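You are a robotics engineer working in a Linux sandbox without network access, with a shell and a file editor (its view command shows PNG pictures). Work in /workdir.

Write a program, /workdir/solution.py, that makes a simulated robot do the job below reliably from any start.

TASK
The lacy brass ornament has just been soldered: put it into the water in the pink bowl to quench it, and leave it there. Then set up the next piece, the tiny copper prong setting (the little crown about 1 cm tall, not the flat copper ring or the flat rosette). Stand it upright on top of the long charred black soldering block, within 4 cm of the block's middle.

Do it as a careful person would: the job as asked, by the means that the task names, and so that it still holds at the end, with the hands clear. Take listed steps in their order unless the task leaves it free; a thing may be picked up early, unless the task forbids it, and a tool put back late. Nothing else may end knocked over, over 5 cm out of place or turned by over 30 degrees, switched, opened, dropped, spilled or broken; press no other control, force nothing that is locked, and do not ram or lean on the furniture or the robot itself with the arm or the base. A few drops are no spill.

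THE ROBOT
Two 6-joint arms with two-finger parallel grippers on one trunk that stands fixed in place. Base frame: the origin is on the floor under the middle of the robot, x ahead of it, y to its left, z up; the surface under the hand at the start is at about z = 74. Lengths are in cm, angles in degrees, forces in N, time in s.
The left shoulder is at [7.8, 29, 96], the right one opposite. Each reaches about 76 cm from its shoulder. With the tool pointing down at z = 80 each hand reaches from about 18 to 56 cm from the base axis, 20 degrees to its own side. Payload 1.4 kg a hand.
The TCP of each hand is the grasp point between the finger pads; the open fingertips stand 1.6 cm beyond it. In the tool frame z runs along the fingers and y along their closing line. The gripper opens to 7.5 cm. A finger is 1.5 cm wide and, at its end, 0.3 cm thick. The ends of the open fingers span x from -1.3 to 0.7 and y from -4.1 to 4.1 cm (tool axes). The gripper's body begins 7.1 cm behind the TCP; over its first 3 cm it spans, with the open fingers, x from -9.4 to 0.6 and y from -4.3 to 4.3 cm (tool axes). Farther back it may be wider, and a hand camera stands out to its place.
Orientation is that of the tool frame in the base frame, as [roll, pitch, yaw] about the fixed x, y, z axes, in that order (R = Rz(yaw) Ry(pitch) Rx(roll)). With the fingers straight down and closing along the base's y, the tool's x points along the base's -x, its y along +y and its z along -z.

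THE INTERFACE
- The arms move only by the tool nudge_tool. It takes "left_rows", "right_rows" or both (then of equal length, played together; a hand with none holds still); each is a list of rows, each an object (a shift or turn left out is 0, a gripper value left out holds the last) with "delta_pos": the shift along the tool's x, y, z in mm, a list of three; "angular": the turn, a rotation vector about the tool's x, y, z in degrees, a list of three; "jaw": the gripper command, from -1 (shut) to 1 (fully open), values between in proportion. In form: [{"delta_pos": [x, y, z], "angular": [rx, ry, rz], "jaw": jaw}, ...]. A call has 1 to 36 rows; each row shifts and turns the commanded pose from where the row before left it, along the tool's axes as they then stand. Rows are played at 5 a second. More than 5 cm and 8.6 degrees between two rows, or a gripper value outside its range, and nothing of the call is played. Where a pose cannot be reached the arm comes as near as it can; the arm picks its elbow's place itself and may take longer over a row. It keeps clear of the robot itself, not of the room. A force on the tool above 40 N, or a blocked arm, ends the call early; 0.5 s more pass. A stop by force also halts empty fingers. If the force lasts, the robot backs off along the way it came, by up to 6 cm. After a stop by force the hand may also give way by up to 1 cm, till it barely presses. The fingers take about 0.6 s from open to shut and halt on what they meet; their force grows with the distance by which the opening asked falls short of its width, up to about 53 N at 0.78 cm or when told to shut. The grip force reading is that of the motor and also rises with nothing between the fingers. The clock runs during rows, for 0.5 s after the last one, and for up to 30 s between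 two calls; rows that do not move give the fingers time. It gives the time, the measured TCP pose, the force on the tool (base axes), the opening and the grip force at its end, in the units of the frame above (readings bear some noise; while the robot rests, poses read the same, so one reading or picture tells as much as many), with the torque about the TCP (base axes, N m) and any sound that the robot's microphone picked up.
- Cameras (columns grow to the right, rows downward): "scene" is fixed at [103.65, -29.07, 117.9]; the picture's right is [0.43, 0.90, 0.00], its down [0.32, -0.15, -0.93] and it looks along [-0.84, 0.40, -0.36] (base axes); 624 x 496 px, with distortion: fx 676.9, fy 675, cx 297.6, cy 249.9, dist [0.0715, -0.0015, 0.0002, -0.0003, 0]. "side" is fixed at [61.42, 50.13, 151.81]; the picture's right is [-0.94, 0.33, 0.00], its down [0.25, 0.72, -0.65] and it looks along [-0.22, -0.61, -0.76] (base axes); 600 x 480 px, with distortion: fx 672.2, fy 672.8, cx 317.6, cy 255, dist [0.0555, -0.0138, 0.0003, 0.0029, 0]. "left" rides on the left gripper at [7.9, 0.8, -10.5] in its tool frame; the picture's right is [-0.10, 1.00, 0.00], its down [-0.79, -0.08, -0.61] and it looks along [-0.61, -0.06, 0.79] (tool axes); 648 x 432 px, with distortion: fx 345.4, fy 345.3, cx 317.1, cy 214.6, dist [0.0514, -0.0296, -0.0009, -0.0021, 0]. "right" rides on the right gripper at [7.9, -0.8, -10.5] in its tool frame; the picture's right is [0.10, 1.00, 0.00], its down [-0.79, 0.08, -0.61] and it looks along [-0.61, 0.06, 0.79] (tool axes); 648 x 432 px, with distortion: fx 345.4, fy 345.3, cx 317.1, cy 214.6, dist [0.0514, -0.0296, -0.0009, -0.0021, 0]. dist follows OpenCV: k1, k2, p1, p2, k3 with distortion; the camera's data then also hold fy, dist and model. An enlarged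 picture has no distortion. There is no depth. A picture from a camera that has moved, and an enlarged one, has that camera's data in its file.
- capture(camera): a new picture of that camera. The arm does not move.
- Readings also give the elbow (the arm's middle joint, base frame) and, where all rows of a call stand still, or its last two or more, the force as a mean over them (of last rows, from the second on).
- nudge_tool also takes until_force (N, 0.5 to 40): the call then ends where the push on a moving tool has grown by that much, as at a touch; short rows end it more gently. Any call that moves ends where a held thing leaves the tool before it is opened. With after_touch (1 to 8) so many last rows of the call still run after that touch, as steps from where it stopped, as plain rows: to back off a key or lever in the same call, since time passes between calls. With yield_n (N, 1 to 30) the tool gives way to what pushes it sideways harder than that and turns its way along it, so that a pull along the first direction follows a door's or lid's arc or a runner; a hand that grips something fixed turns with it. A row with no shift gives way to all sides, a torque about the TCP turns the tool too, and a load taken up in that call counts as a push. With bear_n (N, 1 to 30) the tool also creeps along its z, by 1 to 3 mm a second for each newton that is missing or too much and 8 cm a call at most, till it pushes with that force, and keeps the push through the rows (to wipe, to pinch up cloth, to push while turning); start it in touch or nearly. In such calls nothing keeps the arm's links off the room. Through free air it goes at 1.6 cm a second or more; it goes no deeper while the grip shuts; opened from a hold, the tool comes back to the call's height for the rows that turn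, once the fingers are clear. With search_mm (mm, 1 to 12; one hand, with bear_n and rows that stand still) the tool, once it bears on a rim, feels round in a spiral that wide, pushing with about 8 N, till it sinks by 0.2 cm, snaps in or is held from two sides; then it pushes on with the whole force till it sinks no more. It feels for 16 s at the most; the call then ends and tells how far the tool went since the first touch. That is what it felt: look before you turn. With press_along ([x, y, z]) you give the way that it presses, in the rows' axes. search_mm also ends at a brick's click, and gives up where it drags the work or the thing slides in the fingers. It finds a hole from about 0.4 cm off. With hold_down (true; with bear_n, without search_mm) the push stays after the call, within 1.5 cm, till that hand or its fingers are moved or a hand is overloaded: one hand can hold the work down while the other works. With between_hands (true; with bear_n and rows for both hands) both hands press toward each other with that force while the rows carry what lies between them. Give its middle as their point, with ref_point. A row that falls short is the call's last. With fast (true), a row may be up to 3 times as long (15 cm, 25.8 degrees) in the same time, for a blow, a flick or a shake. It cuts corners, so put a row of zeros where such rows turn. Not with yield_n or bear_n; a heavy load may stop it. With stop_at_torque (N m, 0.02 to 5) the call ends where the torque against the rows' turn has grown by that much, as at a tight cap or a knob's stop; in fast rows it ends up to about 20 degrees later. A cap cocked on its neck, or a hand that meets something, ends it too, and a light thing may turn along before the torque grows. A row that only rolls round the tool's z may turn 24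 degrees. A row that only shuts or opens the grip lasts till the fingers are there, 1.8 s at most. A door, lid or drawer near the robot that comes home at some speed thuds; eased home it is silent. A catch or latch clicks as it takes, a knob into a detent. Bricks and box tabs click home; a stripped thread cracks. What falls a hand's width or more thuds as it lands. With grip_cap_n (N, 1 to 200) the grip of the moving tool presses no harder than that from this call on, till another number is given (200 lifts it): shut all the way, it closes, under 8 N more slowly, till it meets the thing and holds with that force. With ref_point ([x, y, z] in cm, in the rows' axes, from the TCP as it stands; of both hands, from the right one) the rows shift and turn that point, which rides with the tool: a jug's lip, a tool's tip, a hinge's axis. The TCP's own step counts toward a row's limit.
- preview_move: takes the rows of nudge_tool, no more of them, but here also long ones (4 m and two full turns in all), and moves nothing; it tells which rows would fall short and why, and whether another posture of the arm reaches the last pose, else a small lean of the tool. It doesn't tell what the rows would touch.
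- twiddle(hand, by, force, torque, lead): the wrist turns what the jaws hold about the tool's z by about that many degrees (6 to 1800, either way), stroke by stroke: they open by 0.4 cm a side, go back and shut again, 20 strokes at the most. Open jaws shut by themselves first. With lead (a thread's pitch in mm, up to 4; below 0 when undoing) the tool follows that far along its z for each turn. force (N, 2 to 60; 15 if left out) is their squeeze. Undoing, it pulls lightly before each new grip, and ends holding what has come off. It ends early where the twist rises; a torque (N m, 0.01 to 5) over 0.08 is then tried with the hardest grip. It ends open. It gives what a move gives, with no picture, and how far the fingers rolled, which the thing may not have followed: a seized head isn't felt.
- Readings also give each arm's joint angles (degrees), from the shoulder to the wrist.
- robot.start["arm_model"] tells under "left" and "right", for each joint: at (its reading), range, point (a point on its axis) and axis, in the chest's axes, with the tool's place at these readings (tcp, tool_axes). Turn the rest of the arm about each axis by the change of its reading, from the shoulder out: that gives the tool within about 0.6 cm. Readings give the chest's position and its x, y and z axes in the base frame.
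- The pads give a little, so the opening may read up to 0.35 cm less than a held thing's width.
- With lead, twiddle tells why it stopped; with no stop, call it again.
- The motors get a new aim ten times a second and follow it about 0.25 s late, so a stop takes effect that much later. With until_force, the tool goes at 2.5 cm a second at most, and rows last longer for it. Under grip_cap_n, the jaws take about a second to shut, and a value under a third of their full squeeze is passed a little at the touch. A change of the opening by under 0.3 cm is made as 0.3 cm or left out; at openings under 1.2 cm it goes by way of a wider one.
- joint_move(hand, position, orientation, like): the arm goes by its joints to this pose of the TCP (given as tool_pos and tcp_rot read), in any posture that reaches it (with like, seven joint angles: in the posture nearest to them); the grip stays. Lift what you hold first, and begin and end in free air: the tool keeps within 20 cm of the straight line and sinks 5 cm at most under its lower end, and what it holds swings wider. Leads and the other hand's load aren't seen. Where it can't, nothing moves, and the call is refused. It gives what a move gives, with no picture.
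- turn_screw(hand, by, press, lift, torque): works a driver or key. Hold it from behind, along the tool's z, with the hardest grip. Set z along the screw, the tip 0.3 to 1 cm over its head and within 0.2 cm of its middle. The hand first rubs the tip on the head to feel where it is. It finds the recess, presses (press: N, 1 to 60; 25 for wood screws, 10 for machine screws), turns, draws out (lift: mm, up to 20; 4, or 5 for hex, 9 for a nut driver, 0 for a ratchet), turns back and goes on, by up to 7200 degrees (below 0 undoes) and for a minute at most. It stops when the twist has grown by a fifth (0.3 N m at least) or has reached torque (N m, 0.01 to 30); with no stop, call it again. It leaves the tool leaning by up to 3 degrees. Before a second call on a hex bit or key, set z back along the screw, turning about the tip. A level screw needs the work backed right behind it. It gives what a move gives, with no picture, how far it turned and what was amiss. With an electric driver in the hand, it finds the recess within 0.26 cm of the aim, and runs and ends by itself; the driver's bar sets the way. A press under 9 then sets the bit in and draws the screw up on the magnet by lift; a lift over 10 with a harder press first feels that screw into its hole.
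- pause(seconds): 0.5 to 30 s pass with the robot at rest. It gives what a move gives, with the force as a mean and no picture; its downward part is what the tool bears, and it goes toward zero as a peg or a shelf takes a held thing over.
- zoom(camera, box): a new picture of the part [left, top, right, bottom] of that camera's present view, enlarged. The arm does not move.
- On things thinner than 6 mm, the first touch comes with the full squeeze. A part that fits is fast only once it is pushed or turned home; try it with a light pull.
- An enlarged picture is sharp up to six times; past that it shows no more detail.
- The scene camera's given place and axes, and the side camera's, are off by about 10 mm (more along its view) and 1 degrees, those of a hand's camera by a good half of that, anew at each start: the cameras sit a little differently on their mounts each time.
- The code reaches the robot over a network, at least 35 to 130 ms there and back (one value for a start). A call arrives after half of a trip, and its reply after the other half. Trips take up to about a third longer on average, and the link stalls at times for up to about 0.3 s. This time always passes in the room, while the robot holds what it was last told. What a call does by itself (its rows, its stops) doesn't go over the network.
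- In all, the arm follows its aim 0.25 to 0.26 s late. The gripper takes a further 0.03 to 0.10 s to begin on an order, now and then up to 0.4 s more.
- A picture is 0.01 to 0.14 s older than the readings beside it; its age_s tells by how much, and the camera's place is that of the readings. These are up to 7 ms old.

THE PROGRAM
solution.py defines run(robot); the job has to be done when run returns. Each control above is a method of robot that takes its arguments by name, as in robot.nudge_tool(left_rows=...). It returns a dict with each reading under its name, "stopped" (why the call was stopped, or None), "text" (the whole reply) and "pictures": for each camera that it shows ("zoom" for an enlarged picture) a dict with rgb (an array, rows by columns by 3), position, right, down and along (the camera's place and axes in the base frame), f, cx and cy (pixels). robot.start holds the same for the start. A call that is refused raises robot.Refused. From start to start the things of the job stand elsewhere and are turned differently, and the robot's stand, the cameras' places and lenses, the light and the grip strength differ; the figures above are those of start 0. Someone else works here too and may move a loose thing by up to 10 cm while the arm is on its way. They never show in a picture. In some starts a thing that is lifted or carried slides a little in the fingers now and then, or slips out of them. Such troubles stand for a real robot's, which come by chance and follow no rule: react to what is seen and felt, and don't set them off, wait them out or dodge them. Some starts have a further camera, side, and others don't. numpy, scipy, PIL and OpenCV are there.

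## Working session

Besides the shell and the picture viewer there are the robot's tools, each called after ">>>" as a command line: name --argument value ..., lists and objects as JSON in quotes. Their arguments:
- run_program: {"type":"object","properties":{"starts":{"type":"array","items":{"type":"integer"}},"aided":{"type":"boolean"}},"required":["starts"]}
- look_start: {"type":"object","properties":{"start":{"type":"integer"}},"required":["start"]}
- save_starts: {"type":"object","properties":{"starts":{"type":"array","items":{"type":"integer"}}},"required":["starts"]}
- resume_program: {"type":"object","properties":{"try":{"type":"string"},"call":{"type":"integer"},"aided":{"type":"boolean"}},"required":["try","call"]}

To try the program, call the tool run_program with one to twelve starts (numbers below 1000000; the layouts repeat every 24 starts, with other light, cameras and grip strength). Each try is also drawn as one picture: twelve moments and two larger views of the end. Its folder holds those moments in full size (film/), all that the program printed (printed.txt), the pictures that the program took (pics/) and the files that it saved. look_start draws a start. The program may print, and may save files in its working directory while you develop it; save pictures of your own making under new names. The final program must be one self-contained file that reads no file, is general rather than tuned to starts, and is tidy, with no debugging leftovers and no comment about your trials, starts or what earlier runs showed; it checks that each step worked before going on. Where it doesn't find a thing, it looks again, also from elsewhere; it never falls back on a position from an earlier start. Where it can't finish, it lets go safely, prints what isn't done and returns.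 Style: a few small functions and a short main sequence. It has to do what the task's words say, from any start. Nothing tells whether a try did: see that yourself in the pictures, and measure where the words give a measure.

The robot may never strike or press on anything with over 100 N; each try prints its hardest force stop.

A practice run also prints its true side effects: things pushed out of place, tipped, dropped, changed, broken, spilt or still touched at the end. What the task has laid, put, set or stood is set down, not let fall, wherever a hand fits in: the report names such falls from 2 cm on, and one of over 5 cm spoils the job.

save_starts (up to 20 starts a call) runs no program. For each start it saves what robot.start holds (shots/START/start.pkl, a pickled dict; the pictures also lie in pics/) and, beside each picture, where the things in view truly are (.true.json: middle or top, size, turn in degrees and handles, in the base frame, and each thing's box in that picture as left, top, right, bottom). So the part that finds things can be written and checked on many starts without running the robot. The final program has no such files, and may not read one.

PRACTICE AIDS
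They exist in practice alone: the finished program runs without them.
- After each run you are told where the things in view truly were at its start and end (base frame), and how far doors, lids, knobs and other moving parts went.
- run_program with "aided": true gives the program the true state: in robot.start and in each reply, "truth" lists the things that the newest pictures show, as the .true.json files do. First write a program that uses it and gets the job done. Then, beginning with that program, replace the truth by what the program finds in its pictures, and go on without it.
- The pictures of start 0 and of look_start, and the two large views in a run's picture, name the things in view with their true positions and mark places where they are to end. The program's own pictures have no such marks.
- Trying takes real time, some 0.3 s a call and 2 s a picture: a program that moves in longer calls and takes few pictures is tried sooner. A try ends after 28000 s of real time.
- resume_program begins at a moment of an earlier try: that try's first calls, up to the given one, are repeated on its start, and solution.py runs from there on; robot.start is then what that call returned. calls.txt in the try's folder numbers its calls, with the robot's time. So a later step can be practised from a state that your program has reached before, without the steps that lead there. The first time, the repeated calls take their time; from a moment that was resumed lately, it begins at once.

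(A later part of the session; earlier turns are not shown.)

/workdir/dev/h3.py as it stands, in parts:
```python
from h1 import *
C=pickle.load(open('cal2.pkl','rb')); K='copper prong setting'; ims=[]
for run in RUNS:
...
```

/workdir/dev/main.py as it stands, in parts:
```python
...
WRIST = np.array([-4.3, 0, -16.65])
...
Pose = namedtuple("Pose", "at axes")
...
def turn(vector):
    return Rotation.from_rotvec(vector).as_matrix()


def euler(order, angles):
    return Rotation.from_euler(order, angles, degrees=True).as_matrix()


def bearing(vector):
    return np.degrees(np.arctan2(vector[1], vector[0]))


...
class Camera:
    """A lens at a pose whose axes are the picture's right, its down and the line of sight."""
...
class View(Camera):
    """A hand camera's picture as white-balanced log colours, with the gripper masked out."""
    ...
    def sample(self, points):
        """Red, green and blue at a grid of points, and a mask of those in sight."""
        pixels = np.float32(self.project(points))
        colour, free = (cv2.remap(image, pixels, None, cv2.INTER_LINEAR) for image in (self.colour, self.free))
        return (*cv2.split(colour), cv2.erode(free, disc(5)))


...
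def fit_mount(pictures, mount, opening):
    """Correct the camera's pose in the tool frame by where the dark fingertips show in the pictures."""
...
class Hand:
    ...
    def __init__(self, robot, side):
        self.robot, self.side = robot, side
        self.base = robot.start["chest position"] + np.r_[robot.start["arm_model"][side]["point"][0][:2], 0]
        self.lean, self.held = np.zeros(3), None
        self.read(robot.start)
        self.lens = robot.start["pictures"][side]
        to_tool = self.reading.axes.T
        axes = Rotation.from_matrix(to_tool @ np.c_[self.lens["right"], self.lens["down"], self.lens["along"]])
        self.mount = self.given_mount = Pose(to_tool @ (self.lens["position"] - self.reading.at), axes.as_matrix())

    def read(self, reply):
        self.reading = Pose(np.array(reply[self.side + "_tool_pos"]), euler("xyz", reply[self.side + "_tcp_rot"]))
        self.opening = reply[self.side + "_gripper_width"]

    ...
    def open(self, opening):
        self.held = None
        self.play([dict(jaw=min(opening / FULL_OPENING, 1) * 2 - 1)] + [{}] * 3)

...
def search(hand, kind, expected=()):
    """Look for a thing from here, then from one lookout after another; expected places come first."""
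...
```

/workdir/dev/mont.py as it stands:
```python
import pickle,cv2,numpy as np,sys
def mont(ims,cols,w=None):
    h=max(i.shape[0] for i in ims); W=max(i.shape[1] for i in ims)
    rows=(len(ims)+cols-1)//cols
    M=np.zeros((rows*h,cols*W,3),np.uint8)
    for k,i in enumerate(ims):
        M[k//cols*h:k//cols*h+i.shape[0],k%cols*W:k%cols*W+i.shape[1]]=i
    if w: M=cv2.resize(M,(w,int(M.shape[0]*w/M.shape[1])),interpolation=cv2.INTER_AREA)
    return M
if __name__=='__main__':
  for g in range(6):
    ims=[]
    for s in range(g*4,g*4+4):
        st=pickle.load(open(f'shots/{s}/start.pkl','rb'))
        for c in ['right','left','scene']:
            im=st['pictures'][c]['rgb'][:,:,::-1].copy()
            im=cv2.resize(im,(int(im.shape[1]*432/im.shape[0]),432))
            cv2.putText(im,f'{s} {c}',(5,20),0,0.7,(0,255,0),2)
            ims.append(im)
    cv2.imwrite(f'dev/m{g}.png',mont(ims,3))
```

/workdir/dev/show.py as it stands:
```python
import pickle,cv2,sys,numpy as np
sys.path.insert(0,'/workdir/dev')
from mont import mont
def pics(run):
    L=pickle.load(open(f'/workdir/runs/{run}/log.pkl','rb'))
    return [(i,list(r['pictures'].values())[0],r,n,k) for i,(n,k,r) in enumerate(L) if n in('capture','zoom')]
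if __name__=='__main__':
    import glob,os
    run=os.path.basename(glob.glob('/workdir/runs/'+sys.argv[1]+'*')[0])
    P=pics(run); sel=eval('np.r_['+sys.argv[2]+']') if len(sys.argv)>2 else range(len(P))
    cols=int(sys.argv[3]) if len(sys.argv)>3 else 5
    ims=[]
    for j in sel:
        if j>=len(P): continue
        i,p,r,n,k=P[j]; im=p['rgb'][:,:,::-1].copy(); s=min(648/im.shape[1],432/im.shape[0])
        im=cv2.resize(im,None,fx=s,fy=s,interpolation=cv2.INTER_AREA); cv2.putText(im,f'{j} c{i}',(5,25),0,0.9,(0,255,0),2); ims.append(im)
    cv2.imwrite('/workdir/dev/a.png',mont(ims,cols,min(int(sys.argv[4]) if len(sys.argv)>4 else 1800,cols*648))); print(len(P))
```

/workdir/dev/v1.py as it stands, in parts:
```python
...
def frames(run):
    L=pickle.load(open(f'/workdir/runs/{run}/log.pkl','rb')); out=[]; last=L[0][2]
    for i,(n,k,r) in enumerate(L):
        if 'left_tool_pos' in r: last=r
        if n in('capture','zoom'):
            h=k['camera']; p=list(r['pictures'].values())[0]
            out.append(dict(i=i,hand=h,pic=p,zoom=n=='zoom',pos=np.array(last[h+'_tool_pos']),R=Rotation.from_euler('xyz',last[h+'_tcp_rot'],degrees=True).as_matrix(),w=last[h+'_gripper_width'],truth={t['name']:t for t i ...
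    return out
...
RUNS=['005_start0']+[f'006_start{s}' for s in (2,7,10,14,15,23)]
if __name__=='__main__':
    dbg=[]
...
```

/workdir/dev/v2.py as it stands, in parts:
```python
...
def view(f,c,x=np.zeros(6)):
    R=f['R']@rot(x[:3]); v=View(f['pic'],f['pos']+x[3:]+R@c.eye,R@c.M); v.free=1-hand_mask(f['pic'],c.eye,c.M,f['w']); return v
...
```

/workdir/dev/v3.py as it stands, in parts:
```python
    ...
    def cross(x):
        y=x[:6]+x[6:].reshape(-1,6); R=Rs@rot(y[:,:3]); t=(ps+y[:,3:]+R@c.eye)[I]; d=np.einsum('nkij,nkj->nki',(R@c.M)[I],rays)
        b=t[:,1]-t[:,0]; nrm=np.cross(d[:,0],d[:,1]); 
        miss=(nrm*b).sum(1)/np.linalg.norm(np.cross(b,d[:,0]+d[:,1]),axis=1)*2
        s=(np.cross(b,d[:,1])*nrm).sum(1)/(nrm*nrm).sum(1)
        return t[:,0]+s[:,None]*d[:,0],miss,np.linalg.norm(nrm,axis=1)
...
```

```bash
cd /workdir && cat > dev/o.sh <<'EOF'
#!/bin/bash
# compact view of a run's log
sed -E 's/array\(//g; s/\]\)/]/g; s/ +/ /g; s/\[ /[/g; s/ \]/]/g; s/ call [0-9]+//g' /workdir/runs/$1/out.txt | grep -vE '^ ?(\[pic [0-9]+\])? ?go . \[[-0-9. ]+ 9[0-9]\.\]' | cut -c1-${2:-170}
EOF
chmod +x dev/o.sh; dev/o.sh 008_start2 | sed -n '/survey left/,$p'; python3 dev/show.py 008_start2 20:60 8 2000
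```

```text
 [pic 26]survey left [7.86 0.85 -11.21] [2.42 -3.16 0.25] 1134 bowl 1.2260684 [58.67 -6.83 79.6]
 block 1.0369093 [43.2 7.29 77.39] 100.50000000000001
 [pic 27] [pic 28] crown [0.33 0.28 0.31]
 seen crown guess [43.2 7.29 77.84] None
 [pic 29] crown [0.3 0.58 0.32]
 seen crown guess [33.88 -5.88 74.45] None
 [pic 30] crown [0.95 0.82 0.91]
 seen crown guess [56.62 9.88 74.45] ([58.14, 9.79, 73.05], [24.37, -0.43, -23.35], 44, [0., 0., 1.])
 choose [6. -45.82 25.] 48.1 crowding 1.02
 go l [58.14 9.79 82.1] err [-0.11 0.05 -0.81] 0.7
 [pic 31] crown [0.96 0.87 0.91]
 seen crown guess [58.14 9.79 73.05] ([57.55, 9.25, 73.98], [-0.48, -0.58, -7.31], 45, [0., 0., 1.])
 go l [57.55 9.25 77.48] err [-0.21 0.05 -0.22] 0.6
 [pic 32] crown [0.97 0.95 0.93]
 seen crown guess [57.55 9.25 73.98] ([57.57, 8.91, 73.67], [0.23, -0.4 , -3.59], 43, [0., 0., 1.])
 go l [57.57 8.91 75.47] err [0.09 -0.08 0.15] 0.8
 [pic 33] crown [0.96 0.93 0.92]
 seen crown guess [57.57 8.91 73.67] ([57.43, 9.04, 73.87], [-0.23, 0.2 , -1.75], 43, [0., 0., 1.])
 go l [57.43 9.04 75.67] err [0.23 -0.2 -0.05] 1
 lower [75.62 75.44 74.78 74.64 74.4 74.4 74.36 74.35] err [0.03 -0.08 2.06]
 [pic 34] crown [0.96 0.86 0.93]
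 seen crown guess [57.43 9.04 73.87] ([57.4 , 9.17, 73.99], [-0.06, 0.21, -0.44], 43, [0., 0., 1.])
 go l [57.4 9.17 75.79] err [-0.16 0.11 -0.11] 0.6
 lower [75.68 75.63 75.67 75.6 75.52 75.35 74.92 74.57 74.4 74.38 74.36 74.35] err [0.11 -0.11 1.93]
 [pic 35] crown [0.97 0.84 0.94]
 seen crown guess [57.4 9.17 73.99] ([57.51, 9.15, 73.87], [0. , 0.09, -0.55], 44, [0., 0., 1.])
 go l [57.51 9.15 75.67] err [-0.3 0.15 -0.23] 0.6
 lower [75.44 75.59 75.61 75.66 75.6 75.24 74.78 74.49 74.44 74.37 74.37 74.35] err [0.2 -0.14 2.04]
 [pic 36] crown [0.96 0.81 0.93]
 seen crown guess [57.51 9.15 73.87] ([57.46, 9.16, 73.87], [-0.25, 0.15, -0.54], 44, [0., 0., 1.])
 go l [57.46 9.16 75.67] err [-0.34 0.09 -0.21] 0.6
 lower [75.46 75.64 75.75 75.8 75.53 75.29 74.74 74.42 74.39 74.37 74.35 74.33] err [0.22 -0.09 2.04]
 [pic 37] crown [0.97 0.84 0.94]
 seen crown guess [57.46 9.16 73.87] ([57.45, 9.27, 73.93], [-0.23, 0.2 , -0.48], 44, [0., 0., 1.])
 grip 1.06
 go l [57.4 8.88 81.3] err [0.06 -0.06 -0.] 0.6
 [pic 38] choose [0. -31.4 25.] 0.0 crowding 0.0
 go l [43.2 7.29 81.3] err [0.07 -0.11 0.47] 0.6
 [pic 39] go l [43.2 7.29 79.64] err [-0.11 -0.01 -0.14] 0.7
 lower [79.5 79.22 78.89 78.44 78.02 77.58 77.55 77.52 77.51 77.51] err [0.62 -0.29 4.54]
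 [pic 40] go l [43.81 7.06 83.1] err [-0.09 0.03 -0.1] 0.6
 [pic 45]survey left [7.84 0.86 -11.15] [2.45 -3.22 0.24] 1246 bowl 1.182276 [58.04 -6.74 80.11]
 block 1.0371609 [43.35 7.22 77.4] 100.50000000000001
 [pic 46] [pic 47] crown [0.93 0.77 0.87]
 seen crown guess [43.35 7.22 77.85] ([43.76, 7.14, 76.71], [10.02, -3.16, -19.55], 60, [0., 0., 1.])
Done: the ornament lies in the water and the crown stands on the block.
48
```

View /workdir/dev/a.png

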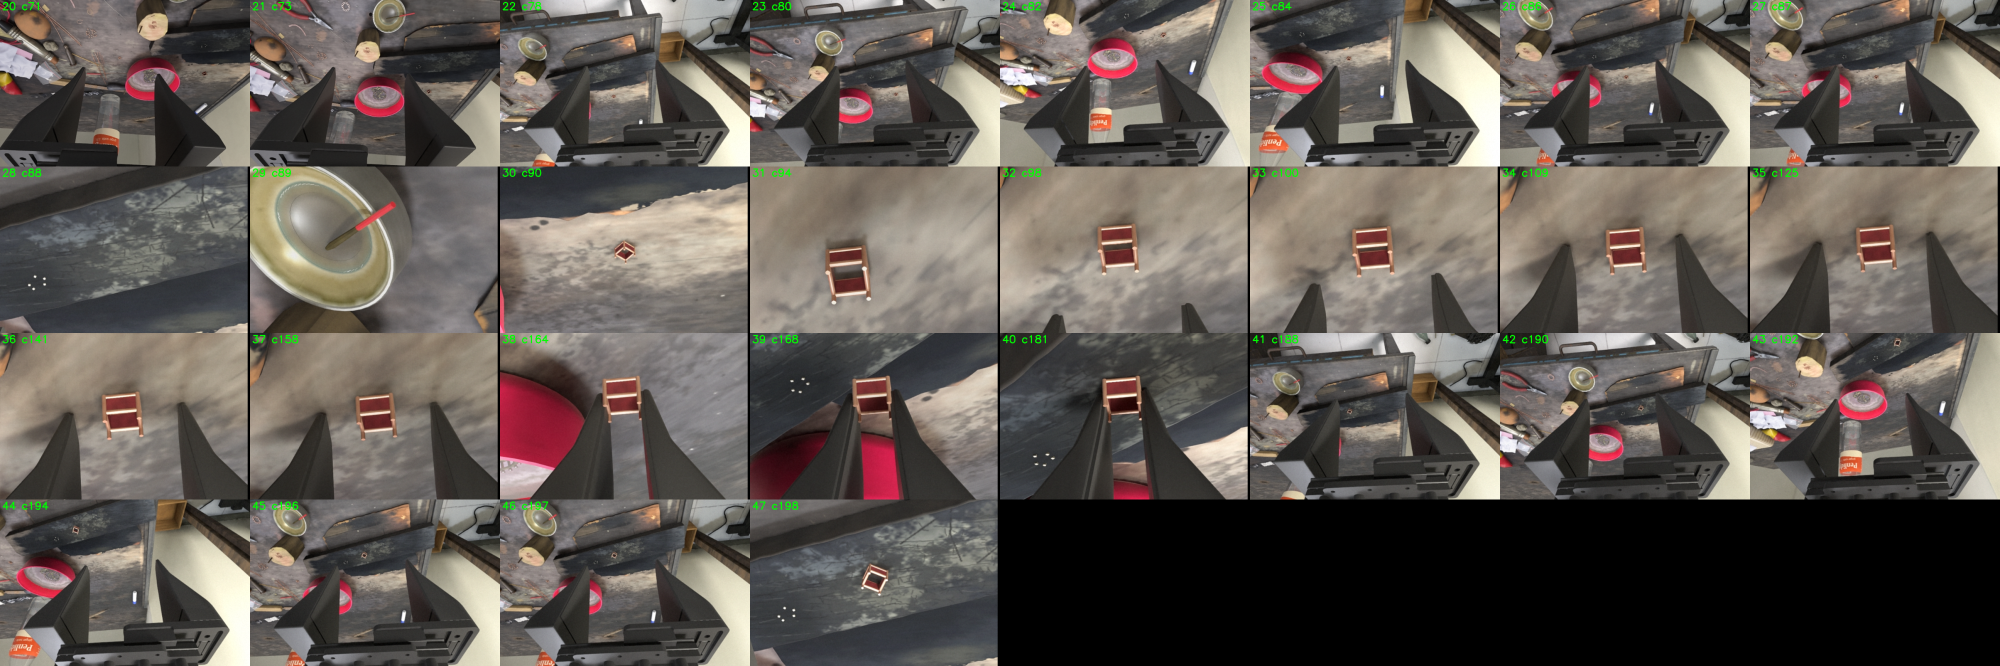

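```bash
cd /workdir/dev && cat > h5.py <<'EOF'
import sys,re,pickle; sys.path.insert(0,'/workdir/dev')
import main
from main import *
from v1 import frames
from mont import mont
np.set_printoptions(precision=2,suppress=True,linewidth=200)
def nums(s): return np.array([float(x) for x in re.findall(r'-?\d+\.?\d*(?:e-?\d+)?',s)])
def samples(run,kind='crown'):
    """views + guesses of all inspections in a logged run"""
    F=frames(run); txt=open(f'/workdir/runs/{run}/out.txt').read(); cal={}; out=[]; j=None
    for line in txt.split('\n'):
        m=re.findall(r'\[pic (\d+)',line)
        if m: j=int(m[-1])
        m=re.search(r'survey (\w+) (\[.*?\]) (\[.*?\])',line)
        if m:
            h=m[1]; Fs=F[j-4:j+1]; f=Fs[0]; p=f['pic']; g=Pose(f['R'].T@(p['position']-f['pos']),Rotation.from_matrix(f['R'].T@np.c_[p['right'],p['down'],p['along']]).as_matrix())
            if h not in cal and (h=='left')==(kind=='crown'): cal[h]=fit_mount([x['pic'] for x in Fs],g,7.5),np.radians(nums(m[3]))
        m=re.search(r'seen '+kind+r' guess (\[.*?\]) (.*)',line)
        if m and F[j]['zoom']:
            f=F[j]; mo,lean=cal[f['hand']]; A=euler('z',bearing((f['pos']+f['R']@WRIST)[:2]-[6,30 if f['hand']=='left' else -30]))
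            out.append(dict(run=run,j=j,view=View(f['pic'],Pose(f['pos'],turn(A@lean)@f['R']),mo,f['w']),guess=nums(m[1]),res=None if 'None' in m[2] else nums(m[2]),f=f))
    return out
def patch(view,guess,size=130):
    d=np.linalg.norm(guess-view.at); ahead=(guess-view.at)/d; right=np.cross(view.axes[:,1],ahead); right/=np.linalg.norm(right)
    eye=Camera(dict(f=30*d,cx=size/2,cy=size/2),(view.at,np.c_[right,np.cross(ahead,right),ahead]))
    row,col=(np.mgrid[:size,:size]-size/2)/30; return eye,view.sample(guess+np.dstack([col,row])@eye.axes[:,:2].T)
if __name__=='__main__':
    ims=[]; D=[]
    for run in ('008_start2','008_start7','008_start15'):
        for s in samples(run):
            if s['res'] is None: continue
            X=s['res'][:3]; eye,(r,g,b,fr)=patch(s['view'],X,70); q=r-g; q-=np.median(q); y=g-b; y-=np.median(y); g=g-np.median(g)
            D.append((tuple([eye.at,eye.axes,eye.focal[0]]),X,s['res'][6],np.dstack([q,y,g]),s['f']['truth']['copper prong setting']['centre'][2]))
            ims.append(np.hstack([cv2.applyColorMap(np.uint8(np.clip(k,0,1)*255),cv2.COLORMAP_TURBO) for k in (q/.9,y/.9+.2,g/2+.5)]))
    pickle.dump(D,open('crowns.pkl','wb')); cv2.imwrite('a.png',cv2.resize(mont(ims,4),None,fx=2,fy=2)); print(len(D))
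EOF
python3 h5.py; cd ..; python3 - <<'EOF'
import pickle,numpy as np
for run in ('008_start2','008_start7'):
    L=pickle.load(open(f'runs/{run}/log.pkl','rb')); line=''
    for n,k,r in L:
        if n=='nudge_tool':
            h='left' if 'left_rows' in k else 'right'; rows=k[h+'_rows']
            if len(rows)==1 and 3.5<np.linalg.norm(rows[0].get('delta_pos',[0]))<4.6: line+=f" {r[h+'_tool_pos'][2]:.2f}/{r[h+'_ft_force'][2]:.1f}"; continue
        if len(line)>40: print(line)
        line=''
EOF
```

```text
24
 81.70/0.9 81.54/2.4 81.05/0.7 80.70/0.7 80.26/2.6
 77.90/1.2 77.82/0.9 77.72/2.6 77.68/2.6 77.52/4.1 77.50/5.0 77.42/6.9
 76.50/1.5 75.84/0.4 75.70/2.9 75.46/3.0 75.46/3.9 75.42/4.6 75.41/6.4
 76.69/-0.7 76.73/0.5 76.66/0.8 76.57/3.3 76.40/1.6 75.97/2.5 75.62/1.1 75.45/3.5 75.43/5.5 75.41/5.4 75.40/6.1
 76.65/-0.5 76.66/1.1 76.71/0.9 76.65/1.0 76.29/0.7 75.83/1.0 75.54/1.8 75.48/2.1 75.41/5.9 75.41/6.0 75.39/6.7
 76.51/-0.8 76.69/0.7 76.79/0.5 76.84/1.0 76.56/1.4 76.32/1.3 75.77/-0.3 75.45/1.8 75.42/4.6 75.40/5.2 75.38/6.4 75.36/8.7
 80.56/1.6 80.28/1.6 79.95/1.7 79.50/1.7 79.08/1.8 78.64/3.3 78.61/4.2 78.58/7.4 78.57/7.9 78.56/8.0
 77.75/2.3 77.25/-0.4 76.92/1.3 76.84/4.0 76.80/4.7 76.73/5.5 76.67/8.0
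 77.40/1.6 77.13/1.7 76.72/1.0 76.23/2.2 76.19/3.4 76.18/5.1 76.14/6.2 76.10/7.4
 77.10/-0.3 77.09/0.4 76.99/-0.5 76.70/0.4 76.45/-1.2 76.28/2.1 76.23/5.2 76.21/6.0 76.18/6.1
 77.28/-0.8 77.31/-0.3 77.14/0.6 76.97/1.1 76.62/1.8 76.50/1.5 76.28/2.2 76.25/3.9 76.21/4.9 76.21/7.4
 77.90/0.4 77.91/1.7 77.88/1.5 77.49/1.5 77.24/1.4 76.66/2.0 76.36/3.3 76.36/3.9 76.31/5.1 76.31/4.8
 80.33/1.0 79.97/1.0 79.64/1.8 79.61/4.0 79.54/6.6 79.52/8.6 79.49/9.9
```

View /workdir/dev/a.png

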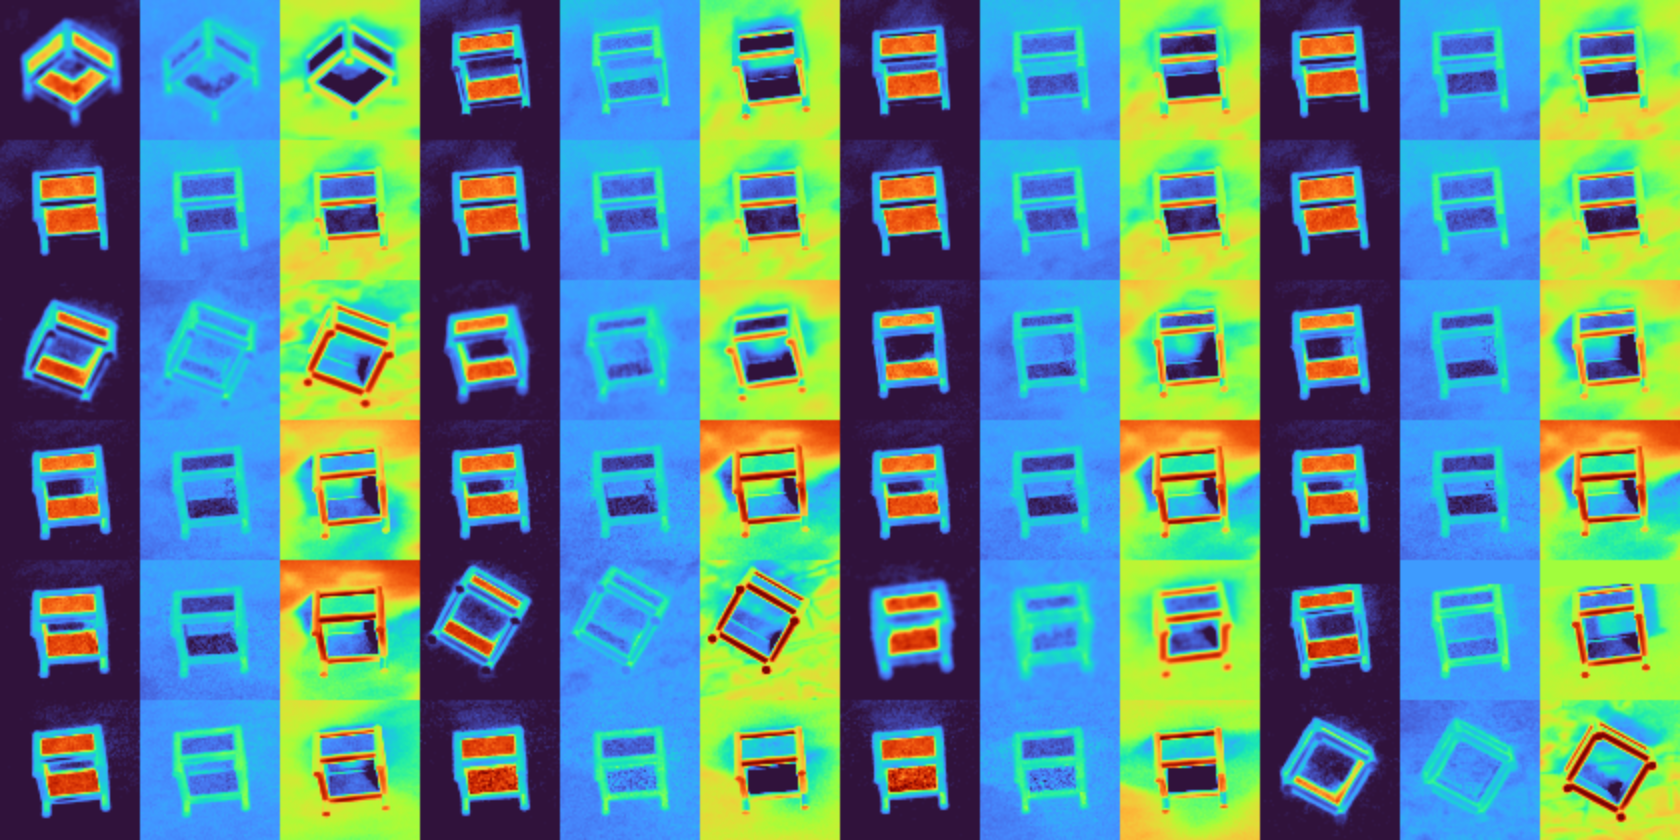

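```bash
cd /workdir && cat dev/main.py | head -400
```

```text
"""Quench the brass ornament in the pink bowl, then stand the copper crown on the soldering block.

Lengths are in cm and angles in degrees. Each hand works by its own camera, which is first
calibrated on the fingertips and on the grain of the bench.
"""
import itertools
from collections import namedtuple

import cv2
import numpy as np
from scipy.ndimage import map_coordinates
from scipy.optimize import least_squares, minimize
from scipy.spatial.transform import Rotation

UP = np.array([0.0, 0.0, 1.0])
BENCH = 74.0
BENCH_MIDDLE = np.array([48.0, 0.0, BENCH])
BLOCK_LENGTH, BLOCK_WIDTH, BLOCK_TOP = 35.0, 6.0, BENCH + 3.4
BOWL_RADIUS, BOWL_RIM, BOWL_FLOOR = 7.65, BENCH + 5.6, BENCH + 0.3
BEADS, BEAD_RADIUS, BEAD_HEIGHT = 24, 2.35, 1.6
CROWN_HEIGHT = 0.9
# Sections of a finger from its end: tool z, tool x of its back, thickness. Its front is at x = 0.7.
FINGER = np.array([[1.6, -0.3, 0.25], [1.0, -0.85, 0.34], [0, -1.7, 0.53], [-1, -2.35, 0.73],
                   [-4, -4.4, 1.95], [-5.5, -10, 2.7], [-6.5, -10, 2.7]])
PALM = np.array(list(itertools.product((0.9, -9.4), (-6.6, 6.6), (-6.3, -8))))
CAMERA = np.array(list(itertools.product((6.8, 10.2), (-2.5, 2.5), (-9.8, -13))))
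PAD = np.array([0.05, 0, 1.15])  # the middle of the fingertips' pads in the tool frame
WRIST = np.array([-4.3, 0, -16.65])
SHOULDER, UPPER_ARM, FOREARM, WRIST_LINK = 2.0, 26.4, 25.2, 7.4
FULL_OPENING = 7.5
TILTS = range(-25, 46, 5)
CLEAR = BOWL_RIM + 3.5  # the height at which empty fingers pass over the work
# Poses of the left hand, as x, y, z, yaw and tilt.
PARK = (28, 34, 97, 0, 0)
LOOKOUTS = [(28, 16, 97, 0, 0), (28, 4, 97, 0, 0), (38, 3, 96, -15, 20), (38, 17, 96, 0, 14), (34, 10, 96, 0, 5)]
FURTHER_LOOKOUTS = [(46, 20, 92, 0, 25), (46, 6, 92, -15, 25), (30, -4, 93, -20, 0), (30, 26, 93, 0, 0)]
ROUNDS = 8

Pose = namedtuple("Pose", "at axes")
Scene = namedtuple("Scene", "bowl block views")
Kind = namedtuple("Kind", "name spot fit half opening force widths pad_height press carry turns")


class Mishap(Exception):
    """Something was not as expected, so that the step must begin anew."""


# ---------------------------------------------------------------- geometry and pictures

def turn(vector):
    return Rotation.from_rotvec(vector).as_matrix()


def euler(order, angles):
    return Rotation.from_euler(order, angles, degrees=True).as_matrix()


def bearing(vector):
    return np.degrees(np.arctan2(vector[1], vector[0]))


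def finger(side, opening, sections=FINGER):
    """Corners of one finger's sections in the tool frame."""
    return np.array([[x, side * (opening / 2 + y), z]
                     for z, back, thick in sections for x in (0.7, back) for y in (0, thick)])


def plane(centre, half, scale):
    """A level square of points around centre, scale of them to the cm."""
    x, y = np.mgrid[-half:half:1 / scale, -half:half:1 / scale]
    return centre + np.dstack([x, y, 0 * x])


def blur(image, sigma):
    return cv2.GaussianBlur(np.float32(image), (0, 0), sigma)


def detail(image, sigma):
    return blur(image, sigma) - blur(image, 2 * sigma)


def edges(image, sigma, soft):
    """The gradient, saturating so that faint edges count nearly as much as strong ones."""
    slope = np.dstack(np.gradient(blur(image, sigma)))
    return slope / (np.linalg.norm(slope, axis=2, keepdims=True) + soft)


def correlate(image, kernel):
    return cv2.filter2D(np.float32(image), -1, np.float32(kernel), borderType=cv2.BORDER_CONSTANT)


def disc(size):
    return cv2.getStructuringElement(cv2.MORPH_ELLIPSE, (size, size))


def peak(image):
    return np.unravel_index(image.argmax(), image.shape)


def peaks(score, points, least, most):
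    """The points at the highest local maxima of score."""
    tops = (score == cv2.dilate(score, disc(21))) & (score > least)
    return points[tops][np.argsort(-score[tops])[:most]]


def refine(cost, steps, rounds):
    """Minimise cost from zero; gives the best arguments and the cost there."""
    simplex = np.vstack([np.zeros(len(steps)), np.diag(steps)])
    best = minimize(cost, simplex[0], method="Nelder-Mead", options=dict(initial_simplex=simplex, maxfev=rounds))
    return best.x, best.fun


class Camera:
    """A lens at a pose whose axes are the picture's right, its down and the line of sight."""

    def __init__(self, lens, pose):
        self.at, self.axes = pose
        self.focal = np.array([lens["f"], lens.get("fy", lens["f"])])
        self.middle = np.array([lens["cx"], lens["cy"]])
        self.dist = np.array(lens.get("dist", np.zeros(5)), float)

    def project(self, points):
        local = (points - self.at) @ self.axes
        x, y = (np.clip(local[..., i] / np.maximum(local[..., 2], 1e-3), -1.5, 1.5) for i in (0, 1))
        k1, k2, p1, p2, k3 = self.dist
        r = x * x + y * y
        gain = 1 + r * (k1 + r * (k2 + r * k3)) + 2 * p1 * y + 2 * p2 * x
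        return np.stack([x * gain + p2 * r, y * gain + p1 * r], -1) * self.focal + self.middle

    def at_height(self, points, z):
        """Where the lines of sight through points cross the height z."""
        return self.at + (points - self.at) * (z - self.at[2]) / (points[..., 2:] - self.at[2])


class View(Camera):
    """A hand camera's picture as white-balanced log colours, with the gripper masked out."""

    def __init__(self, picture, tool, mount, opening):
        super().__init__(picture, Pose(tool.at + tool.axes @ mount.at, tool.axes @ mount.axes))
        hidden = np.zeros(picture["rgb"].shape[:2], np.uint8)
        for part in [PALM] + [finger(s, opening, cut) for s in (-1, 1) for cut in (FINGER[:4], FINGER[3:])]:
            cv2.fillConvexPoly(hidden, cv2.convexHull(np.int32(Camera(picture, mount).project(part))), 1)
        self.free = 1 - cv2.dilate(hidden, disc(7))
        self.colour = np.log(blur(picture["rgb"], 0.7) + 12)
        self.colour -= np.median(self.colour, (0, 1))

    def sample(self, points):
        """Red, green and blue at a grid of points, and a mask of those in sight."""
        pixels = np.float32(self.project(points))
        colour, free = (cv2.remap(image, pixels, None, cv2.INTER_LINEAR) for image in (self.colour, self.free))
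        return (*cv2.split(colour), cv2.erode(free, disc(5)))


# ---------------------------------------------------------------- calibration

def fit_mount(pictures, mount, opening):
    """Correct the camera's pose in the tool frame by where the dark fingertips show in the pictures."""
    zoom, reach = 3, 50
    brightest = np.log(np.max([p["rgb"] for p in pictures], axis=(0, 3)) + 10.0)
    slopes = edges(cv2.resize(brightest, None, fx=zoom, fy=zoom, interpolation=cv2.INTER_CUBIC), 2, 0.02)
    fingers = [finger(side, opening, FINGER[:4]) for side in (-1, 1)]
    tips = np.array([corners[:2].mean(0) for corners in fingers])

    def moved(x):
        return Pose(mount.at + x[:3], mount.axes @ turn(x[3:]))

    def find_tip(outline):
        tip, anchor = outline[:2].mean(0), np.array([40, 6]) * zoom
        shape = np.zeros((40 * zoom, 80 * zoom), np.uint8)
        cv2.fillConvexPoly(shape, cv2.convexHull(np.int32((outline - tip + anchor) * 16)), 1, cv2.LINE_8, 4)
        pattern = -np.dstack(np.gradient(blur(shape, 1.5))) * np.linspace(2, 0.3, len(shape))[:, None, None]
        left, top = corner = np.int32(tip - anchor) - reach * zoom
        window = slopes[top:top + (2 * reach + 40) * zoom, left:left + (2 * reach + 80) * zoom]
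        return peak(cv2.matchTemplate(window, np.float32(pattern), cv2.TM_CCORR))[::-1] + corner + anchor

    x = np.zeros(6)
    for _ in range(2):
        seen = np.array([(find_tip(Camera(pictures[0], moved(x)).project(f) * zoom + 1) - 1) / zoom for f in fingers])
        x = least_squares(lambda x: np.r_[(Camera(pictures[0], moved(x)).project(tips) - seen).ravel(),
                                          x[:3], x[3:] * 50], x).x
    return moved(x)


def match_views(views):
    """Pairs of views that show the same speck, with the two rays to it in their cameras' axes."""
    points, found, pairs, rays = plane(BENCH_MIDDLE, 32, 12), [], [], []
    for view in views:
        _, green, _, free = view.sample(points)
        grain = np.uint8(np.clip(128 + 150 * (green - blur(green, 15)), 0, 255))
        keys, codes = cv2.SIFT_create(contrastThreshold=0.01).detectAndCompute(grain, cv2.erode(free, disc(5)))
        found.append((np.array([points[0, 0] + [k.pt[1] / 12, k.pt[0] / 12, 0] for k in keys]), codes))
    for a, b in itertools.combinations(range(len(views)), 2):
        for best, second in cv2.BFMatcher().knnMatch(found[a][1], found[b][1], k=2):
            here, there = found[a][0][best.queryIdx], found[b][0][best.trainIdx]
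            if best.distance < 0.7 * second.distance and np.linalg.norm(here - there) < 5:
                pairs.append((a, b))
                rays.append([(here - views[a].at) @ views[a].axes, (there - views[b].at) @ views[b].axes])
    return np.array(pairs), rays / np.linalg.norm(rays, axis=2, keepdims=True)


def adjust(tools, frames, mount, pairs, rays):
    """Make matched rays meet, most of them on the bench.

    Gives the turn by which the tool truly leans off its readings (in the arm's own frames),
    the tool's corrected poses, and the points in which the rays meet.
    """
    places, axes = (np.array(part) for part in zip(*tools))
    spread = np.r_[[0.05] * 3, np.tile(np.repeat([0.01, 0.25], 3), len(tools))]

    def corrected(x):
        own = x[3:].reshape(-1, 6)
        return places + own[:, 3:], turn(frames @ x[:3] + own[:, :3]) @ axes

    def meet(x):
        at, rotation = corrected(x)
        eyes = (at + rotation @ mount.at)[pairs]
        one, other = np.einsum("nkij,nkj->kni", (rotation @ mount.axes)[pairs], rays)
        base, normal = eyes[:, 1] - eyes[:, 0], np.cross(one, other)
        miss = 2 * (normal * base).sum(1) / np.linalg.norm(np.cross(base, one + other), axis=1)
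        parallax = np.linalg.norm(normal, axis=1)
        depth = (np.cross(base, other) * normal).sum(1) / parallax ** 2
        return eyes[:, 0] + depth[:, None] * one, miss, parallax

    def off_level(z):
        return z - np.where(z < (BENCH + BLOCK_TOP) / 2, BENCH, BLOCK_TOP)

    def solve(x, level):
        def errors(x, tolerance):
            points, miss, parallax = meet(x)
            e = np.r_[miss, (off_level(points[:, 2]) * parallax / 30)[level]] / tolerance
            return np.r_[np.sign(e) * np.sqrt(np.log1p(e * e)), 2 * x / spread]
        for tolerance in (0.012, 0.003):
            x = least_squares(errors, x, args=(tolerance,), x_scale=spread, ftol=1e-4).x
        points, miss, parallax = meet(x)
        return x, points, (abs(miss) < 0.003) & (parallax > 0.12)

    x, points, sound = solve(0 * spread, [])
    slopes = np.mgrid[-0.15:0.151:0.01, -0.15:0.151:0.01, -2:2:0.2].reshape(3, -1).T
    spots = np.c_[(points - BENCH_MIDDLE)[:, :2], np.ones(len(points))]
    x, points, sound = solve(x, max((sound & (abs(off_level(points[:, 2] - spots @ s)) < 0.3) for s in slopes), key=np.sum))
    x, points, sound = solve(x, sound & (abs(off_level(points[:, 2])) < 0.4))
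    return x[:3], [Pose(*pose) for pose in zip(*corrected(x))], points[sound]


# ---------------------------------------------------------------- finding things

def find_circle(view, points, image, radius, width, sizes=(1,), dots=0):
    """The best level circle in image, plain or of evenly spaced dots: score, centre, first dot's angle.

    Its apparent size tells how far along the line of sight it lies.
    """
    pitch = points[1, 0, 0] - points[0, 0, 0]
    n = int(1.3 * radius / pitch)
    x, y = np.mgrid[-n:n + 1, -n:n + 1] * pitch
    found = []
    for size in sizes:
        band = np.exp(-((np.hypot(x, y) - size * radius) / width) ** 2)
        kernel = band / band.sum() * np.exp(1j * dots * np.arctan2(y, x))
        answer = correlate(image, kernel.real) + 1j * correlate(image, kernel.imag)
        score = abs(answer) if dots else answer.real
        i = peak(score)
        found.append((score[i], view.at + (points[i] - view.at) / size, np.angle(answer[i]) / max(dots, 1)))
    return max(found, key=lambda circle: circle[0])


def large_pink(red, green, blue, least):
    """Mask of the pink patches of more than least pixels."""
    _, labels, sizes, _ = cv2.connectedComponentsWithStats(np.uint8((red - green > 0.4) & (blue > green)))
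    return np.uint8((labels > 0) & (sizes[labels, cv2.CC_STAT_AREA] > least))


def find_bowl(view):
    """Score and centre of the bowl's rim, a bright line along the outline of the pink."""
    points = plane(np.r_[BENCH_MIDDLE[:2], BOWL_RIM], 32, 6)
    red, green, blue, free = view.sample(points)
    pink, outline = large_pink(red, green, blue, 90), np.zeros_like(free)
    if pink.any():
        cv2.polylines(outline, [cv2.convexHull(cv2.findNonZero(pink))], True, 1, 3)
    rim = (np.clip(detail(red, 1.2) / 0.05, -1, 1) + outline) * pink * free
    return find_circle(view, points, rim, BOWL_RADIUS, 0.18, np.arange(0.88, 1.14, 0.02))[:2]


def lace_in_water(view, bowl):
    """The densest fine detail that shows through the bowl's water."""
    points = plane(np.r_[bowl[:2], BOWL_FLOOR + 1], 8, 8)
    red, green, _, free = view.sample(points)
    through_mouth = np.linalg.norm(view.at_height(points, bowl[2]) - bowl, axis=2) < BOWL_RADIUS - 0.8
    on_floor = np.linalg.norm((points - bowl)[..., :2], axis=2) < BOWL_RADIUS - 2
    water = cv2.erode(free * (through_mouth & on_floor & (red - green < 0.3)), disc(7))
    return blur(np.minimum(abs(detail(green, 1)) / 0.03, 1) * water, 10).max()


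def find_block(views, cloud):
    """The block's top face: a long rectangle of edges that holds the specks at its height."""
    raised = cloud[abs(cloud[:, 2] - BLOCK_TOP) < 1]
    if len(raised) < 20:
        return None
    points = plane(np.median(raised, 0), 32, 5)
    specks = np.histogram2d(*(raised - points[0, 0])[:, :2].T, bins=len(points), range=[[0, 64]] * 2)[0] / len(raised)
    lines, seen = 0, 0
    for view in views:
        _, green, _, free = view.sample(points)
        lines, seen = lines + free * (edges(green, 1, 0.02) @ [1, 1j]) ** 2, seen + free
    x, y = np.mgrid[-95:96, -95:96] / 5
    found = []
    for angle in np.radians(np.arange(0, 180, 1.5)):
        local = (x + 1j * y) * np.exp(-1j * angle)
        along, across = abs(local.real) - BLOCK_LENGTH / 2, abs(local.imag) - BLOCK_WIDTH / 2
        sides, ends = np.exp(-(across / 0.3) ** 2) * (along < 0), np.exp(-(along / 0.6) ** 2) * (across < 0)
        crosswise = (lines * np.exp(-2j * angle)).real / np.maximum(seen, 1)
        score = correlate(crosswise, 0.4 * ends / ends.sum() - sides / sides.sum())
        score += 0.5 * correlate(specks, (along < 0) & (across < 0))
        found.append((score.max(), Pose(points[peak(score)], turn(angle * UP))))
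    score, block = max(found, key=lambda rectangle: rectangle[0])
    print('   block', score, block.at, bearing(block.axes[:, 0]))  # DBG
    return block if score > 0.6 else None


def is_brass(red, green, blue):
    return (green - blue > 0.15) & (red - green < 0.5 * (green - blue))


def spot_ornament(view):
    """Places with much fine brassy detail."""
    points = plane(np.r_[BENCH_MIDDLE[:2], BLOCK_TOP], 32, 8)
    red, green, blue, free = view.sample(points)
    lace = np.minimum(abs(detail(green, 1)) / 0.06, 1) * is_brass(red, green, blue) * free
    return peaks(blur(lace, 12), points, 0.15, 3)


def fit_ornament(view, guess):
    """The ornament's pose from its circle of silver beads: at its foot's centre, x toward its leaves."""
    points = plane(guess, 6, 20)
    red, green, blue, free = view.sample(points)
    silver = detail(1.5 * blue - 0.8 * green, 1.5) * free
    _, centre, phase = find_circle(view, points, silver, BEAD_RADIUS, 0.1, np.arange(0.75, 1.25, 0.025), BEADS)
    angles = phase + np.arange(BEADS) * 2 * np.pi / BEADS
    circle = BEAD_RADIUS * np.c_[np.cos(angles), np.sin(angles), 0 * angles]

    def cells(places):
        return (view.at_height(places, guess[2]) - points[0, 0])[:, :2] * 20

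    def shine(x, phase=0.0):
        beads = centre + x[:3] + circle @ (turn(x[3:] / BEAD_RADIUS) @ turn(phase * UP)).T
        return map_coordinates(silver, cells(beads).T, order=1)

    x, _ = refine(lambda x: -shine(x).mean(), [0.15] * 6, 900)
    contrast = shine(x) - shine(x, np.pi / BEADS)
    print('   beads', np.median(contrast).round(3), np.percentile(contrast,25).round(3), (contrast.mean()/contrast.std()).round(1))  # DBG
    if contrast.mean() < 1.5 * contrast.std() + 0.005:
        return None
    normal = turn(x[3:] / BEAD_RADIUS)[:, 2]
    foot = centre + x[:3] - BEAD_HEIGHT * normal
    cage = np.vstack([foot + 1.1 * circle + height * normal for height in (0, BEAD_HEIGHT)])
    outside = np.uint8(is_brass(red, green, blue) * free)
    cv2.fillConvexPoly(outside, cv2.convexHull(np.int32(cells(cage)[:, ::-1])), 0)
    leaves = view.at_height(points[outside > 0], foot[2] + BEAD_HEIGHT / 2) - foot
    across = np.cross(normal, leaves[np.linalg.norm(leaves, axis=1) < 4.5].sum(0) + 1e-6)
    across /= np.linalg.norm(across)
    return Pose(foot, np.c_[np.cross(across, normal), across, normal])


def spot_crown(view):
    """Small, lone reddish spots away from the bowl's pink."""
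    points = plane(BENCH_MIDDLE + UP * CROWN_HEIGHT / 2, 32, 8)
    red, green, blue, free = view.sample(points)
    bowl = cv2.dilate(large_pink(red, green, blue, 150), disc(9))
    redness = blur(np.clip(red - green, -0.1, 0.6) * free * (1 - bowl), 3)
    return peaks(redness - cv2.dilate(redness, disc(33) - np.pad(disc(29), 2)), points, 0.04, 3)


def crown_model():
    """Points of the crown about its centre, and their redness: copper rails and prongs, red walls."""
    x, y, z = np.mgrid[-0.6:0.6:0.02, -0.6:0.6:0.02, 0:CROWN_HEIGHT:0.02].reshape(3, -1)
    out, along = np.maximum(abs(x), abs(y)) - 0.49, np.minimum(abs(x), abs(y)) - 0.49
    rails = (np.minimum(np.hypot(out, z - 0.06), np.hypot(out, z - 0.6)) < 0.055) & (along < 0)
    copper = rails | (np.hypot(out, along) < 0.065)
    solid = copper | (abs(out) < 0.015) & (z < 0.6)
    return np.c_[x, y, z - CROWN_HEIGHT / 2][solid], np.where(copper, 0.4, 1)[solid]


CROWN_POINTS, CROWN_REDNESS = crown_model()


def fit_crown(view, guess):
    """The crown's pose, upright, on its side or upside down, by matching drawings of it to the picture."""
    size, margin = 130, 30
    distance = np.linalg.norm(guess - view.at)
    ahead = (guess - view.at) / distance
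    right = np.cross(view.axes[:, 1], ahead) / np.linalg.norm(np.cross(view.axes[:, 1], ahead))
    eye = Camera(dict(f=30 * distance, cx=size / 2, cy=size / 2), (view.at, np.c_[right, np.cross(ahead, right), ahead]))
    row, column = (np.mgrid[:size, :size] - size / 2) / 30
    points = guess + np.dstack([column, row]) @ eye.axes[:, :2].T
    red, green, _, _ = view.sample(points)
    redness = np.clip(blur(red - green, 0.6) - np.median(red - green), 0, 0.8)

    def draw(at, yaw, tip):
        body = at + CROWN_POINTS @ euler("yz", [tip, yaw]).T
        far_first = np.argsort(-body @ ahead)
        u, v = np.clip(np.int32(eye.project(body[far_first]) + 0.5), 0, size - 1).T
```

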